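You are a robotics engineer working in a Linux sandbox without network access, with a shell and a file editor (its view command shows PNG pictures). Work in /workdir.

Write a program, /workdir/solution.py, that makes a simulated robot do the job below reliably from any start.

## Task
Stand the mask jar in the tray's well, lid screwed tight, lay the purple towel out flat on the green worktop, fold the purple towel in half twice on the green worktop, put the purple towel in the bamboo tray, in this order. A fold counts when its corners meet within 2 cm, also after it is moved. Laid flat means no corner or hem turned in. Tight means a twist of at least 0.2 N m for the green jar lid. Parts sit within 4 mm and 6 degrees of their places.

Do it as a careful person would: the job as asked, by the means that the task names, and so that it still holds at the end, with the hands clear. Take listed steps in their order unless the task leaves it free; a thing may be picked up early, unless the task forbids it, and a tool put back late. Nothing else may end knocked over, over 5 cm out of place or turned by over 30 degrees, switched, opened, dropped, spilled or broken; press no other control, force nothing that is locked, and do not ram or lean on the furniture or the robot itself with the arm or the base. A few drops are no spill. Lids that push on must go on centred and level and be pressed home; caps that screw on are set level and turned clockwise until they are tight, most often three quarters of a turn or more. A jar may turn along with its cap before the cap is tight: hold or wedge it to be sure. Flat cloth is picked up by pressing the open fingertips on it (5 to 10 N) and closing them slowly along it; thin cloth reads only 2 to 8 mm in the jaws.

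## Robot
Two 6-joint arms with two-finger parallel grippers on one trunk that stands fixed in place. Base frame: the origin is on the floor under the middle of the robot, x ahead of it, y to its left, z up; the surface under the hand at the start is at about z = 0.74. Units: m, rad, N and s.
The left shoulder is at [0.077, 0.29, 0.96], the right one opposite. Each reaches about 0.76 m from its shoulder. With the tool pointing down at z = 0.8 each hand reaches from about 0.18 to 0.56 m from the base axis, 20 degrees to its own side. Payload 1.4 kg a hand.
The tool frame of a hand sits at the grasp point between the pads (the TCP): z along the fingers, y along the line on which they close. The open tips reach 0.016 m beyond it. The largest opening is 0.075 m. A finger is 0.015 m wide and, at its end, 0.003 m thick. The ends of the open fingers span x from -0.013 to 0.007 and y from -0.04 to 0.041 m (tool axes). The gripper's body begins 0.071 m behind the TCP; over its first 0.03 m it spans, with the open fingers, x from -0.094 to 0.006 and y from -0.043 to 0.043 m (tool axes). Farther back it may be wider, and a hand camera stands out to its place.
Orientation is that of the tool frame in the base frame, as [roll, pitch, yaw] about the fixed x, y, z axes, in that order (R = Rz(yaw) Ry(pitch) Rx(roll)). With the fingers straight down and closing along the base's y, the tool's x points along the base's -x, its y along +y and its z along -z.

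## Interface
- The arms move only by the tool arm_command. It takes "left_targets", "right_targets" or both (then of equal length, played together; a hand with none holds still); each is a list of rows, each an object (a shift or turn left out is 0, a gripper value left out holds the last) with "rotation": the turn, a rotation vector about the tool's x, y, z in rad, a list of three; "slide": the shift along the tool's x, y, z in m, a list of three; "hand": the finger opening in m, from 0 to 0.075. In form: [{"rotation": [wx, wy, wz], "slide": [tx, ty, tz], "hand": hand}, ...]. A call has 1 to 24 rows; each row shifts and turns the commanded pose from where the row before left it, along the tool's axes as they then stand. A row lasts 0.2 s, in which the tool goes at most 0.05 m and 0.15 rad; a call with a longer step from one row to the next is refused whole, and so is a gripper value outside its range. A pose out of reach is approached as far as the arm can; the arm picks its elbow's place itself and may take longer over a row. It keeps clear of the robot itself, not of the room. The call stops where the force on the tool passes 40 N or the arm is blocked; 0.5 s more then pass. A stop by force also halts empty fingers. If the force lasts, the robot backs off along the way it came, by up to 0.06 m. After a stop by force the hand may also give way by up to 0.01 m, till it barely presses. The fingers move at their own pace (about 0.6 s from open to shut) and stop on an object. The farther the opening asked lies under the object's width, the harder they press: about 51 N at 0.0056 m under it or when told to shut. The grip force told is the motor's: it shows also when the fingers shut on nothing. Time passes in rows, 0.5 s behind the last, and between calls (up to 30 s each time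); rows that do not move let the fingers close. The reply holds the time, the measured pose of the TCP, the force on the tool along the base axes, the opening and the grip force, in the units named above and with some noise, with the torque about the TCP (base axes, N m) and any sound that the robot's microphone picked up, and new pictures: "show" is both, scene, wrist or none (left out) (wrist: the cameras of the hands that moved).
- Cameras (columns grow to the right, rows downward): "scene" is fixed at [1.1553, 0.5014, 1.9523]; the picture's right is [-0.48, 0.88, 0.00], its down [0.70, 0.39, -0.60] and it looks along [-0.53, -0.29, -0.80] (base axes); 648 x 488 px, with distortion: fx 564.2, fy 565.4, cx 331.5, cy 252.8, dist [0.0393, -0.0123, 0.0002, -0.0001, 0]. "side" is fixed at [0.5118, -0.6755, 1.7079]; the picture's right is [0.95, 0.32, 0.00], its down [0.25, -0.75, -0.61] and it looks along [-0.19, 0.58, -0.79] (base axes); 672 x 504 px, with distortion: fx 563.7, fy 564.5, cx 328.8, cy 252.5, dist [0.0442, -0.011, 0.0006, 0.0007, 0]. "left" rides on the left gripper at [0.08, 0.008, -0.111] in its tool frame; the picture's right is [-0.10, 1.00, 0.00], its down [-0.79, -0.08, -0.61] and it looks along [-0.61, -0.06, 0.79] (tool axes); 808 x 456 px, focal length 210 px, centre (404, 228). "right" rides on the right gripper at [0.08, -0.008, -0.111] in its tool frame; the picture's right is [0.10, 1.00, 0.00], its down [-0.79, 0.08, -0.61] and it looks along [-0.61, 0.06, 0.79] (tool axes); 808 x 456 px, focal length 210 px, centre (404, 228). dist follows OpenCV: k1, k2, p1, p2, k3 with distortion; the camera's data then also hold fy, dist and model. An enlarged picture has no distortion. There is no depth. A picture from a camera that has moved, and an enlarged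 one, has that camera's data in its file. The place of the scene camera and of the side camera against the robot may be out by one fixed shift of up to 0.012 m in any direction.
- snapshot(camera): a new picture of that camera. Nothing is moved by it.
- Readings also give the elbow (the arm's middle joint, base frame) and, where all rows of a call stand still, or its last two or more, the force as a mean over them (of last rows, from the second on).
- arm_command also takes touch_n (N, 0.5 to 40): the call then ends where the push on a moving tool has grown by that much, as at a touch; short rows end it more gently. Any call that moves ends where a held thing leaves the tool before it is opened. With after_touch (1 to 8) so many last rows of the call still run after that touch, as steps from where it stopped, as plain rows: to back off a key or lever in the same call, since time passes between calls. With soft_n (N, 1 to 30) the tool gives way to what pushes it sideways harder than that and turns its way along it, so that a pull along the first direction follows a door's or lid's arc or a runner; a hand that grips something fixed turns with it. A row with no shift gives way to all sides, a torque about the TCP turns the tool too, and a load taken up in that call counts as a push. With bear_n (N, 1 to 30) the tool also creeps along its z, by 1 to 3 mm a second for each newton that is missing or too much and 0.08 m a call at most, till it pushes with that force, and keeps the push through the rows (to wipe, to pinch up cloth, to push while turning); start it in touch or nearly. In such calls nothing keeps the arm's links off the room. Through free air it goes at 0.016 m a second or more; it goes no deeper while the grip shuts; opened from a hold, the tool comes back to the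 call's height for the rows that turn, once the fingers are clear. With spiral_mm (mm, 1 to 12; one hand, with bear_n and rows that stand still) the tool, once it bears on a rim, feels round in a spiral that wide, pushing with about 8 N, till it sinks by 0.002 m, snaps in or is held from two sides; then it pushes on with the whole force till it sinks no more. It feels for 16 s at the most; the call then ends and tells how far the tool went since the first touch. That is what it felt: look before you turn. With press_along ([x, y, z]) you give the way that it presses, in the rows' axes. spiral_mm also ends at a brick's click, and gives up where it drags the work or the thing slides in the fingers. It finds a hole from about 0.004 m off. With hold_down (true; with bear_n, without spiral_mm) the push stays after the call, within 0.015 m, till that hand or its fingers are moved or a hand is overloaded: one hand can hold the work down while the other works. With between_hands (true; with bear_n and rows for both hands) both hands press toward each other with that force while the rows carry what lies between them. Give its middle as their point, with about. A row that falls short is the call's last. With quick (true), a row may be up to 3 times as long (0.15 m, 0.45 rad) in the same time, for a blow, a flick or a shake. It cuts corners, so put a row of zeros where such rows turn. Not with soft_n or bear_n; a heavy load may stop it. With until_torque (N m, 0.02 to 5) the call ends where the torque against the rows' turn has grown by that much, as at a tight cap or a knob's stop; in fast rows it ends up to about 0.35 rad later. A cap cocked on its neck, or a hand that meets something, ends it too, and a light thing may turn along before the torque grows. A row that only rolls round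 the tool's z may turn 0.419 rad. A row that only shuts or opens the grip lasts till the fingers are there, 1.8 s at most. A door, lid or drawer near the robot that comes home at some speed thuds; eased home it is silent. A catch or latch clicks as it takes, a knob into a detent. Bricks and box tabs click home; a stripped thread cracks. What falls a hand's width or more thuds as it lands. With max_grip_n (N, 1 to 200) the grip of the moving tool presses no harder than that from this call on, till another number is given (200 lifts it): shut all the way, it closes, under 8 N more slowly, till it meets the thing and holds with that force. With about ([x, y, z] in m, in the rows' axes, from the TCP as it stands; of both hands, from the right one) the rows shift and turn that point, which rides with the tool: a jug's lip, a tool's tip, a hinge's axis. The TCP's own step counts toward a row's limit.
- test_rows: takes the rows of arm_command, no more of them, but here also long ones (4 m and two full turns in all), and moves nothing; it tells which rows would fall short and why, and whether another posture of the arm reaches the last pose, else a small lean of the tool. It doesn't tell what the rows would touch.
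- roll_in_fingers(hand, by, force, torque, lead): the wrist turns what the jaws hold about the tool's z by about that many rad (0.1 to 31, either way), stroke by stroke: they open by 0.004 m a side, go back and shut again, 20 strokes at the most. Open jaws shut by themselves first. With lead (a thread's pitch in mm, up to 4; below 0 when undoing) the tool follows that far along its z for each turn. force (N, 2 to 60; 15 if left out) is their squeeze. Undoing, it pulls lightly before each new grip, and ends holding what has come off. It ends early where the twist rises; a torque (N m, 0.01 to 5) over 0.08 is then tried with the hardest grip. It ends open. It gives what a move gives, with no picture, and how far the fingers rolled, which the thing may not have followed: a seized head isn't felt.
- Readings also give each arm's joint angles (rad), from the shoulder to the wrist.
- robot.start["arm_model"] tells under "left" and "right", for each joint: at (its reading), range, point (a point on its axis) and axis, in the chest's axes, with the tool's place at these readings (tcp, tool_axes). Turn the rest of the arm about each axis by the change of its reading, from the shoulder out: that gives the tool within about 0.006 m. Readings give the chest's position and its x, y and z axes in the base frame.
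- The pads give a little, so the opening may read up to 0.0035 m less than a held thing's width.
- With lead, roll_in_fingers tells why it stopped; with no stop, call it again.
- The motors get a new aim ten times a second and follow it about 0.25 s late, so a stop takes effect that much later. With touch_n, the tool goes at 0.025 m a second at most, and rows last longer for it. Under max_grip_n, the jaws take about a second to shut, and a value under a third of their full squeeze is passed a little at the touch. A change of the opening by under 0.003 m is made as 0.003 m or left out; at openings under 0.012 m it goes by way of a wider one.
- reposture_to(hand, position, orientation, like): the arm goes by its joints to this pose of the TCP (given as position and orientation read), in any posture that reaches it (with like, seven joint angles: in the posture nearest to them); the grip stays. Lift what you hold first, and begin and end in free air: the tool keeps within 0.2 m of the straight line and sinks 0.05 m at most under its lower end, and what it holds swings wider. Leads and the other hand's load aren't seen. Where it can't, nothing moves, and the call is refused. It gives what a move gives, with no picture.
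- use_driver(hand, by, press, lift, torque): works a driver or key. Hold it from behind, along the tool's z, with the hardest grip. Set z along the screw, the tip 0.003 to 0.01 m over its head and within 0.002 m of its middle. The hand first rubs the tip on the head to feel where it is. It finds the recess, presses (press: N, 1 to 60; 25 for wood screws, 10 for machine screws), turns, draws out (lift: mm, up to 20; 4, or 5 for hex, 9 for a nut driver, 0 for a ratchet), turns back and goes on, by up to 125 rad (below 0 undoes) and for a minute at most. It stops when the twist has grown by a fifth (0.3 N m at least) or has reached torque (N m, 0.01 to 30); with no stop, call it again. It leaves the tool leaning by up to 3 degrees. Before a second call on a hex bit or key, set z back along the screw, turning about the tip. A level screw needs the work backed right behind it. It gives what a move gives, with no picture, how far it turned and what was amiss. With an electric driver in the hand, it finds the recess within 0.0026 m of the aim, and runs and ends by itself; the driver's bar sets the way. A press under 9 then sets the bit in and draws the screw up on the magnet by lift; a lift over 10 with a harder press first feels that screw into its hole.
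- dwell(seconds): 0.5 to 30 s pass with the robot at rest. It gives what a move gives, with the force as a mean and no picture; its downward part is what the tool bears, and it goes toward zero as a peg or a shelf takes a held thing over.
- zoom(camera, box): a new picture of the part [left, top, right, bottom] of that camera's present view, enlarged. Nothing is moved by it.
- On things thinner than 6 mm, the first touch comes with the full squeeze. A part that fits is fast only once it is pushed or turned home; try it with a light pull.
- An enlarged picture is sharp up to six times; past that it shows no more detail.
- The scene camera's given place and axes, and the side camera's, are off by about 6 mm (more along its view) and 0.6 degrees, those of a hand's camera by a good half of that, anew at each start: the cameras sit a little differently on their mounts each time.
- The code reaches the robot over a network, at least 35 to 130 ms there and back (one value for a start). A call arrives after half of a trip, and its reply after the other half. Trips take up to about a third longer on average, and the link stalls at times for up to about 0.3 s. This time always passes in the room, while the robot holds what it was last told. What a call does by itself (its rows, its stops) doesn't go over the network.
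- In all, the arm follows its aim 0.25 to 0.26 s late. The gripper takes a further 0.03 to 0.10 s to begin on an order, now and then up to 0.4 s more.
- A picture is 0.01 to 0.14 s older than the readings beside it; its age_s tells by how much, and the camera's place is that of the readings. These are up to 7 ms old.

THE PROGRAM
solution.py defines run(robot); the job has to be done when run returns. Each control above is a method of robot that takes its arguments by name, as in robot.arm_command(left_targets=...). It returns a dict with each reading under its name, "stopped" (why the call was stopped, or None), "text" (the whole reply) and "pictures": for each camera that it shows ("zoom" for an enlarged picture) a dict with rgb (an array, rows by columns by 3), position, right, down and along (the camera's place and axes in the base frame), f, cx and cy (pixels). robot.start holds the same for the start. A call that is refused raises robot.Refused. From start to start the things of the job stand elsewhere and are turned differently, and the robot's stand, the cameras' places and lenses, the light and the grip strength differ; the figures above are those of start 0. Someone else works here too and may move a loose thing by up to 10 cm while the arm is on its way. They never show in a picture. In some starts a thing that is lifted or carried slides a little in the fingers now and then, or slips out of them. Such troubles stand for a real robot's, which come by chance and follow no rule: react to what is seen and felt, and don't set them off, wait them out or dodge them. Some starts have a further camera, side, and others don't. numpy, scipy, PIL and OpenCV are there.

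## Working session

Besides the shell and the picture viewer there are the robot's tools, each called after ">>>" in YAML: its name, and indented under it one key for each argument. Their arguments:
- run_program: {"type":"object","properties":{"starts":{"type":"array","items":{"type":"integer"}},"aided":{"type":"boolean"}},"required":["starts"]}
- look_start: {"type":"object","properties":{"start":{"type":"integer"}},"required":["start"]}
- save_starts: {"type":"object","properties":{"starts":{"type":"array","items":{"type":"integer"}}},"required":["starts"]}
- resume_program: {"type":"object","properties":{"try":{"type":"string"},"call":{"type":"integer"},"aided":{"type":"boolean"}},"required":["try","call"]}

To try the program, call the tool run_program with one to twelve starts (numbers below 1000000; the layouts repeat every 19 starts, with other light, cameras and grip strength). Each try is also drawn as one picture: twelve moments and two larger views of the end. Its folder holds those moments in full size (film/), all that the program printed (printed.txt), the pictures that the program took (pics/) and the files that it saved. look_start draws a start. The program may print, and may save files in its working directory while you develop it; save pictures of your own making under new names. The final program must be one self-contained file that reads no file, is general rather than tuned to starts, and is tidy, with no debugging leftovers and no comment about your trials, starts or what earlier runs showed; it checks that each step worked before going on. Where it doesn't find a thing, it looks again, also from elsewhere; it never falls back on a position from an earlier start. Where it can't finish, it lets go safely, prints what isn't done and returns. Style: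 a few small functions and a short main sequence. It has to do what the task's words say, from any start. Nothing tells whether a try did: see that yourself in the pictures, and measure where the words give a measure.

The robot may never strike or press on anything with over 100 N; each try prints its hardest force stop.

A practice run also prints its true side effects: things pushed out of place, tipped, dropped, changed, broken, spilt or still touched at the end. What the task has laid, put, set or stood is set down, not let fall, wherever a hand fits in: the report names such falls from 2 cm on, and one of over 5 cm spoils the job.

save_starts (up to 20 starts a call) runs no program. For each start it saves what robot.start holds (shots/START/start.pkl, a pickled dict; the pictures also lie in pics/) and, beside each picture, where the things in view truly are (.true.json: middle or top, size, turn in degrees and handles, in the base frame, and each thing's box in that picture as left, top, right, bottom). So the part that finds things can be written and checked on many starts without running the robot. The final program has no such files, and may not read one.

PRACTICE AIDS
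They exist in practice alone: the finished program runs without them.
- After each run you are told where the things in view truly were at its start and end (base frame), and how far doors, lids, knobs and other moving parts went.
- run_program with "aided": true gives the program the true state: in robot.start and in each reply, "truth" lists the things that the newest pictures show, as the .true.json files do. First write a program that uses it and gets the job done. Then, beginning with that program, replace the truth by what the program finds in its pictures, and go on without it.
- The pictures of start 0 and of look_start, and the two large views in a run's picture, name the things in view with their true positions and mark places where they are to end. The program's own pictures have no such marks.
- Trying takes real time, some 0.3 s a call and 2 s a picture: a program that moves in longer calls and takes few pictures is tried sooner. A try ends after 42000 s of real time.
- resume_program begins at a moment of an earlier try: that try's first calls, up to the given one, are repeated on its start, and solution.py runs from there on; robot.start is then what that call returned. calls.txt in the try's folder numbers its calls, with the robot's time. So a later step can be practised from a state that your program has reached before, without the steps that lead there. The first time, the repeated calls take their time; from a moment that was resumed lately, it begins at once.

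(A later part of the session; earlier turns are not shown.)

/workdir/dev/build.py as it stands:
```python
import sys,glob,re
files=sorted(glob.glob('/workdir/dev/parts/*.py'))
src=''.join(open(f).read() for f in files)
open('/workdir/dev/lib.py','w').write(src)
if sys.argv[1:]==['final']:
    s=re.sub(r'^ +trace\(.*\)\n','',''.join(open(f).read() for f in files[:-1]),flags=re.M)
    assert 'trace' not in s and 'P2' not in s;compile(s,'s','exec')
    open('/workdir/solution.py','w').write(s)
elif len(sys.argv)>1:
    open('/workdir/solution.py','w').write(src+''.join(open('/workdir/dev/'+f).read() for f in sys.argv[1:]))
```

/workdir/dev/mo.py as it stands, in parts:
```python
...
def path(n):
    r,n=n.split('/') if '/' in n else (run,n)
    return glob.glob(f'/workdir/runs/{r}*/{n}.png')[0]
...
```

>>> resume_program:
  try: "151_start453"
  call: 155
  aided: true

```text
start 453: the program ran to its end; ended at 229 s after 2 calls; force stops 0; side effects: none; picture: runs/166_start453/film.png
truly, at the start (base frame, m): mask jar middle [0.365, 0.344, 0.764], turned -161.0 degrees; green jar lid middle [0.238, 0.479, 0.747], turned -127.0 degrees; purple towel middle [0.407, 0.213, 0.765], its own corners [[0.326, 0.16, 0.743], [0.48, 0.102, 0.743], [0.52, 0.29, 0.743], [0.307, 0.196, 0.777]], 27% lying open; green worktop top [0.435, 0.088, 0.74], turned -90.0 degrees; tray top [0.301, -0.248, 0.745], turned -90.0 degrees; bamboo tray middle [0.337, -0.248, 0.753], turned -90.0 degrees; tester wipe middle [0.404, 0.617, 0.804], its own corners [[0.373, 0.65, 0.803], [0.375, 0.59, 0.803], [0.435, 0.584, 0.803], [0.433, 0.644, 0.803]], 100% lying open; compact lid middle [0.305, 0.67, 0.814], turned to -0.0 degrees (shut 0.0, open 115.0)
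truly, at the end (base frame, m): mask jar middle [0.347, -0.063, 0.764], turned 129.0 degrees; green jar lid middle [0.347, -0.063, 0.785], turned -95.0 degrees; purple towel middle [0.407, 0.213, 0.765], its own corners [[0.326, 0.16, 0.743], [0.48, 0.102, 0.743], [0.52, 0.29, 0.743], [0.307, 0.196, 0.777]], 27% lying open; green worktop top [0.435, 0.088, 0.74], turned -90.0 degrees; tray top [0.301, -0.248, 0.745], turned -90.0 degrees; bamboo tray middle [0.337, -0.248, 0.753], turned -90.0 degrees; tester wipe middle [0.404, 0.617, 0.804], its own corners [[0.373, 0.65, 0.803], [0.375, 0.59, 0.803], [0.435, 0.584, 0.803], [0.433, 0.644, 0.803]], 100% lying open; compact lid middle [0.305, 0.67, 0.814], turned to -0.0 degrees (shut 0.0, open 115.0); blush compact middle [0.305, 0.67, 0.805], turned -90.0 degrees; stray mascara middle [0.395, 0.73, 0.86], turned 0.0 degrees; glass cloth middle [0.538, 0.688, 0.803], its own corners [[0.459, 0.76, 0.804], [0.467, 0.612, 0.803], [0.614, 0.617, 0.803], [0.606, 0.765, 0.803]], 100% lying open; tester brush middle [0.338, 0.787, 0.808], turned 86.0 degrees
truly, parts that move: compact lid turns from 0 (shut) to 115 (open) degrees: -0 at the start, -0 to -0 on the way, -0 at the end
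STOP stopped in row 7 (right hand): the held thing left the tool; the commanded pose is now the measured one []
SEAT rel 224.0 dz 0.021
```

>>> resume_program:
  try: "151_start455"
  call: 166
  aided: true

```text
start 455: the program ran to its end; ended at 250 s after 2 calls; force stops 0; side effects: none; picture: runs/167_start455/film.png
truly, at the start (base frame, m): mask jar middle [0.497, 0.258, 0.764], turned 128.0 degrees; green jar lid middle [0.583, 0.413, 0.747], turned -122.0 degrees; purple towel middle [0.464, 0.122, 0.765], its own corners [[0.378, 0.099, 0.743], [0.499, -0.004, 0.743], [0.568, 0.149, 0.743], [0.366, 0.103, 0.778]], 26% lying open; green worktop top [0.435, 0.038, 0.74], turned -90.0 degrees; tray top [0.301, -0.298, 0.745], turned -90.0 degrees; compact lid middle [0.305, 0.62, 0.814], turned to -0.0 degrees (shut 0.0, open 115.0); blush compact middle [0.305, 0.62, 0.805], turned -90.0 degrees; tester wipe middle [0.404, 0.567, 0.804], its own corners [[0.373, 0.6, 0.803], [0.375, 0.54, 0.803], [0.435, 0.534, 0.803], [0.433, 0.594, 0.803]], 100% lying open; stray mascara middle [0.395, 0.68, 0.86], turned 0.0 degrees; tester brush middle [0.338, 0.737, 0.808], turned 86.0 degrees; bamboo tray middle [0.337, -0.298, 0.753], turned -90.0 degrees; tester brush middle [0.338, 0.777, 0.808], turned 86.0 degrees; glass cloth middle [0.538, 0.638, 0.803], its own corners [[0.459, 0.71, 0.804], [0.467, 0.562, 0.803], [0.614, 0.567, 0.803], [0.606, 0.715, 0.803]], 100% lying open
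truly, at the end (base frame, m): mask jar middle [0.333, -0.059, 0.764], turned 75.0 degrees; green jar lid middle [0.333, -0.059, 0.785], turned -90.0 degrees; purple towel middle [0.464, 0.122, 0.765], its own corners [[0.378, 0.099, 0.743], [0.499, -0.004, 0.743], [0.568, 0.149, 0.743], [0.366, 0.103, 0.778]], 26% lying open; green worktop top [0.435, 0.038, 0.74], turned -90.0 degrees; tray top [0.301, -0.298, 0.745], turned -90.0 degrees; bamboo tray middle [0.337, -0.298, 0.753], turned -90.0 degrees; tester wipe middle [0.404, 0.567, 0.804], its own corners [[0.373, 0.6, 0.803], [0.375, 0.54, 0.803], [0.435, 0.534, 0.803], [0.433, 0.594, 0.803]], 100% lying open; compact lid middle [0.305, 0.62, 0.814], turned to -0.0 degrees (shut 0.0, open 115.0); blush compact middle [0.305, 0.62, 0.805], turned -90.0 degrees; stray mascara middle [0.395, 0.68, 0.86], turned 0.0 degrees; tester brush middle [0.338, 0.737, 0.808], turned 86.0 degrees; glass cloth middle [0.538, 0.638, 0.803], its own corners [[0.459, 0.71, 0.804], [0.467, 0.562, 0.803], [0.614, 0.567, 0.803], [0.606, 0.715, 0.803]], 100% lying open; tester brush middle [0.338, 0.777, 0.808], turned 86.0 degrees
truly, parts that move: compact lid turns from 0 (shut) to 115 (open) degrees: -0 at the start, -0 to -0 on the way, -0 at the end
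STOP stopped in row 8 (right hand): the held thing left the tool; the commanded pose is now the measured one []
SEAT rel 165.0 dz 0.021
```

>>> resume_program:
  try: "151_start454"
  call: 227
  aided: true

```text
start 454: the program ran to its end; ended at 303 s after 2 calls; force stops 0; side effects: none; picture: runs/168_start454/film.png
truly, at the start (base frame, m): mask jar middle [0.545, 0.267, 0.764], turned -86.0 degrees; green jar lid middle [0.253, 0.324, 0.747], turned 68.0 degrees; purple towel middle [0.439, 0.132, 0.765], its own corners [[0.364, 0.059, 0.743], [0.528, 0.044, 0.743], [0.533, 0.218, 0.766], [0.354, 0.078, 0.773]], 26% lying open; green worktop top [0.435, 0.038, 0.74], turned -90.0 degrees; tray top [0.301, -0.298, 0.745], turned -90.0 degrees; bamboo tray middle [0.337, -0.298, 0.753], turned -90.0 degrees; tester wipe middle [0.404, 0.567, 0.804], its own corners [[0.373, 0.6, 0.803], [0.375, 0.54, 0.803], [0.435, 0.534, 0.803], [0.433, 0.594, 0.803]], 100% lying open; compact lid middle [0.305, 0.62, 0.814], turned to -0.0 degrees (shut 0.0, open 115.0); blush compact middle [0.305, 0.62, 0.805], turned -90.0 degrees
truly, at the end (base frame, m): mask jar middle [0.286, 0.077, 0.767], turned -140.0 degrees; green jar lid middle [0.272, 0.094, 0.767], turned 46.0 degrees; purple towel middle [0.439, 0.132, 0.765], its own corners [[0.364, 0.059, 0.743], [0.528, 0.044, 0.743], [0.533, 0.218, 0.766], [0.354, 0.078, 0.773]], 26% lying open; green worktop top [0.435, 0.038, 0.74], turned -90.0 degrees; tray top [0.301, -0.298, 0.745], turned -90.0 degrees; bamboo tray middle [0.337, -0.298, 0.753], turned -90.0 degrees; pink scent flask middle [0.275, -0.583, 0.774], turned -85.0 degrees; atomiser pump middle [0.425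, -0.603, 0.782], turned -90.0 degrees; purple scent flask middle [0.291, -0.653, 0.774], turned -87.0 degrees; atomiser pump middle [0.425, -0.653, 0.782], turned -90.0 degrees; pump holder middle [0.425, -0.653, 0.769], turned -90.0 degrees; atomiser pump middle [0.425, -0.703, 0.782], turned -90.0 degrees; teal scent flask middle [0.283, -0.722, 0.774], turned -97.0 degrees
truly, parts that move: compact lid turns from 0 (shut) to 115 (open) degrees: -0 at the start, -0 to -0 on the way, -0 at the end
STOP None []
SEAT rel 174.0 dz 0.0
```

```bash
cd /workdir/dev; python3 build.py final; cmp ../solution.py ../runs/151_start448/solution.py && echo "solution.py restored = run 151"
```

```text
solution.py restored = run 151
```

```bash
cd /workdir/runs; f(){ echo $1; sed -n "$2p" 151_start$1/calls.txt | grep -v test_rows | tr '\n' ';' | sed 's/ s arm_command/a/g; s/ s snapshot/S/g; s/ s zoom/Z/g; s/ s reposture_to/R/g'; echo; }; f 454 200,262; f 453 64,84; sed -n 254,264p ../dev/parts/a_motion.py; grep -n "^def rest" -A8 ../solution.py; ls 151_start459/film | tr '\n' ' '
```

```text
454
200 275.3a;201 278.3a;202 280.5a;203 283.0a;204 286.6a;205 286.7S;206 286.8Z;207 286.9S;208 286.9Z;209 290.0a;224 300.2a;225 301.0a;226 301.7a;227 302.9a;228 303.9a;229 304.7R;230 305.4a;231 306.2R;232 309.0a;233 311.2a;234 313.6a;235 317.4a;236 317.5S;237 317.5Z;238 317.7S;239 317.7Z;240 320.7a;255 331.7a;256 332.5a;257 333.3a;258 334.5a;259 335.4a;260 336.2R;261 337.0a;262 337.8R;
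453
64 108.3a;65 109.5a;66 111.2a;67 112.0a;68 112.8R;69 113.5a;70 114.3R;71 117.0a;72 119.2a;73 121.6a;74 124.3a;75 124.3S;76 124.4Z;77 124.6S;78 124.6Z;79 126.6a;80 135.7a;81 135.8S;82 135.8Z;83 137.2a;84 138.3a;
        """Takes the arms through their poses together. hand: an opening, or those at the start and the end."""
        paths = fill_in({arm: [arm.aimed, *path] for arm, path in paths.items()}, step, step / 0.27)
        paths = fill_in({arm: [arm.aim, *map(arm.command, path[1:])] for arm, path in paths.items()}, 0.049, 0.147)
        rows = {arm: rows_through(path) for arm, path in paths.items()}
        for arm, part in rows.items():
            arm.aim = paths[arm][-1]
            if hand is not None:
                for row, opening in zip(part, np.linspace(*np.broadcast_to(hand, 2), len(part) + 1)[1:]):
                    row["hand"] = float(opening)
        return self.send({arm: part + [{}] * rest for arm, part in rows.items()}, **options)

632:def rest(body, arms=None):
633-    """Takes the hands out of the way, the higher one first; by their joints, if no straight way leads there."""
634-    for arm in sorted(arms or body.arms, key=lambda arm: -arm.pose[0][2]):
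635-        goal = station(arm, REST)
636-        try:
637-            body.travel({arm: goal})
638-        except Unreachable:
639-            body.renew_aim(arm)
640-            body.by_joints(arm, arm.command(goal), arm.solve(*goal))
00_0s.png 01_41s.png 02_92s.png 03_139s.png 04_193s.png 05_303s.png 06_425s.png 07_659s.png 08_780s.png 09_913s.png 10_1130s.png 11_1255s.png 
```

View /workdir/runs/151_start459/film.png

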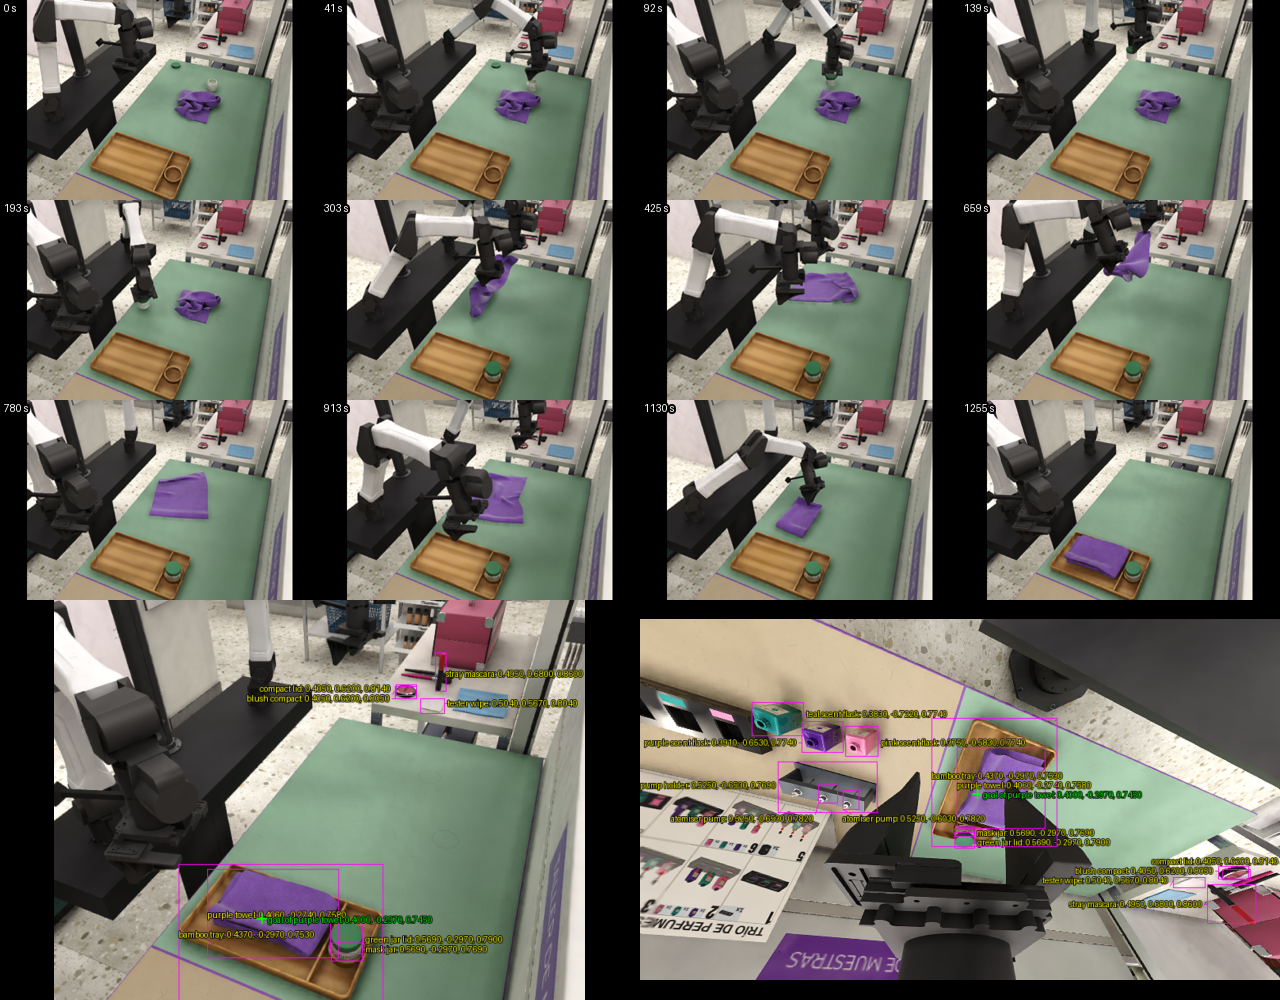

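```bash
cd /workdir/dev; cat > probe5.py <<'E'
def run(robot):
    print("STOP", robot.start["stopped"], "|", robot.start["text"][:330], "...", robot.start["text"][-420:])
E
cp probe5.py ../solution.py; python3 - <<'E'
import cv2,numpy as np,glob,os
d='/workdir/runs/151_start453/pics/'
fs=sorted(glob.glob(d+'*left.png'),key=lambda f:int(os.path.basename(f).split('_')[0]))
fs=[f for f in fs if 55<int(os.path.basename(f).split('_')[0])<105][:8]
ims=[]
for f in fs:
    I=cv2.resize(cv2.imread(f),(300,170));cv2.putText(I,os.path.basename(f),(4,16),0,.55,(0,255,255),1);ims.append(I)
while len(ims)%4: ims.append(ims[0]*0)
cv2.imwrite('/workdir/pics/m453.png',np.vstack([np.hstack(ims[i:i+4]) for i in range(0,len(ims),4)]))
E
```

```text
(no output)
```

>>> resume_program:
  try: "151_start454"
  call: 224
  aided: true

```text
start 454: the program ran to its end; ended at 300 s after 0 calls; force stops 0; side effects: none; picture: runs/169_start454/film.png
truly, at the start (base frame, m): mask jar middle [0.545, 0.267, 0.764], turned -86.0 degrees; green jar lid middle [0.253, 0.324, 0.747], turned 68.0 degrees; purple towel middle [0.439, 0.132, 0.765], its own corners [[0.364, 0.059, 0.743], [0.528, 0.044, 0.743], [0.533, 0.218, 0.766], [0.354, 0.078, 0.773]], 26% lying open; green worktop top [0.435, 0.038, 0.74], turned -90.0 degrees; tray top [0.301, -0.298, 0.745], turned -90.0 degrees; bamboo tray middle [0.337, -0.298, 0.753], turned -90.0 degrees; tester wipe middle [0.404, 0.567, 0.804], its own corners [[0.373, 0.6, 0.803], [0.375, 0.54, 0.803], [0.435, 0.534, 0.803], [0.433, 0.594, 0.803]], 100% lying open; compact lid middle [0.305, 0.62, 0.814], turned to -0.0 degrees (shut 0.0, open 115.0); blush compact middle [0.305, 0.62, 0.805], turned -90.0 degrees
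truly, at the end (base frame, m): mask jar middle [0.286, 0.077, 0.767], turned -140.0 degrees; green jar lid middle [0.272, 0.094, 0.767], turned 46.0 degrees; purple towel middle [0.439, 0.132, 0.765], its own corners [[0.364, 0.059, 0.743], [0.528, 0.044, 0.743], [0.533, 0.218, 0.766], [0.354, 0.078, 0.773]], 26% lying open; green worktop top [0.435, 0.038, 0.74], turned -90.0 degrees; tray top [0.301, -0.298, 0.745], turned -90.0 degrees; bamboo tray middle [0.337, -0.298, 0.753], turned -90.0 degrees; pink scent flask middle [0.275, -0.583, 0.774], turned -85.0 degrees; atomiser pump middle [0.425, -0.603, 0.782], turned -90.0 degrees; purple scent flask middle [0.291, -0.653, 0.774], turned -87.0 degrees; atomiser pump middle [0.425, -0.653, 0.782], turned -90.0 degrees; pump holder middle [0.425, -0.653, 0.769], turned -90.0 degrees; atomiser pump middle [0.425, -0.703, 0.782], turned -90.0 degrees; teal scent flask middle [0.283, -0.722, 0.774], turned -97.0 degrees
truly, parts that move: compact lid turns from 0 (shut) to 115 (open) degrees: -0 at the start, -0 to -0 on the way, -0 at the end
STOP None | t: 300.2
left_position: [0.2554, 0.1157, 0.8408]
left_orientation: [3.135, 0.749, 2.182]
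left_wrist_force: [0.2, 0.5, 1.7]
left_wrist_torque: [0.01, 0.08, -0.03]
left_finger_gap: 0.075
left_grip_force: 0.1
left_joint angles: [0.675, -0.262, 0.0, 2.796, -0.122, 1.386, -0.211]
left_elbow: [0.0221, 0.3298, 1.2149]
left hand out of  ...  [-3.138, -0.004, -2.859]
right_wrist_force: [2.6, 0.7, 0.0]
right_wrist_torque: [0.03, -0.04, -0.05]
right_finger_gap: 0.075
right_grip_force: 0.0
right_joint angles: [-0.354, 0.061, 0.0, 1.738, 1.344, 1.576, -0.635]
right_elbow: [0.0941, -0.312, 1.2241]
left joints allow a turn about the tool's z of: [0.873, 0.0]
chest position: [0.0001, -0.0002, 0.96]
chest axes: [[1.0, 0.0, 0.0], [0.0, 1.0, 0.0], [0.0, 0.0, 1.0]]
```

```bash
cd /workdir/dev; python3 build.py final; cmp ../solution.py ../runs/151_start448/solution.py && echo "solution.py restored = run 151"
```

```text
solution.py restored = run 151
```

View /workdir/pics/m453.png

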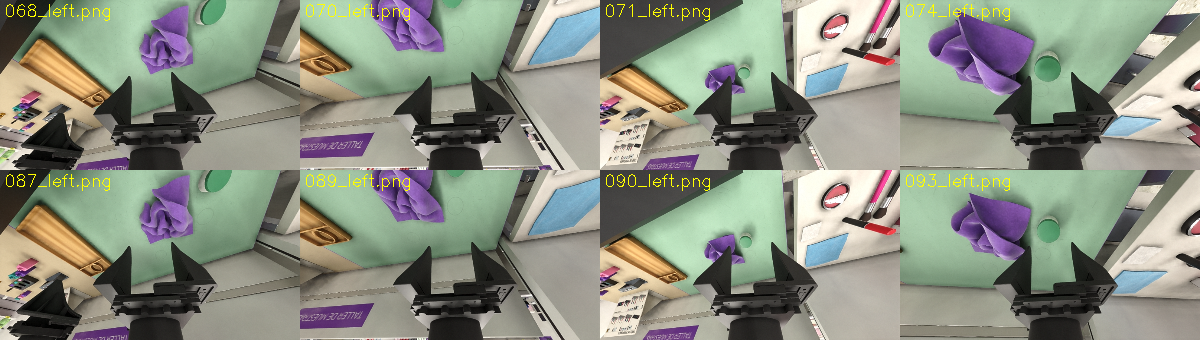

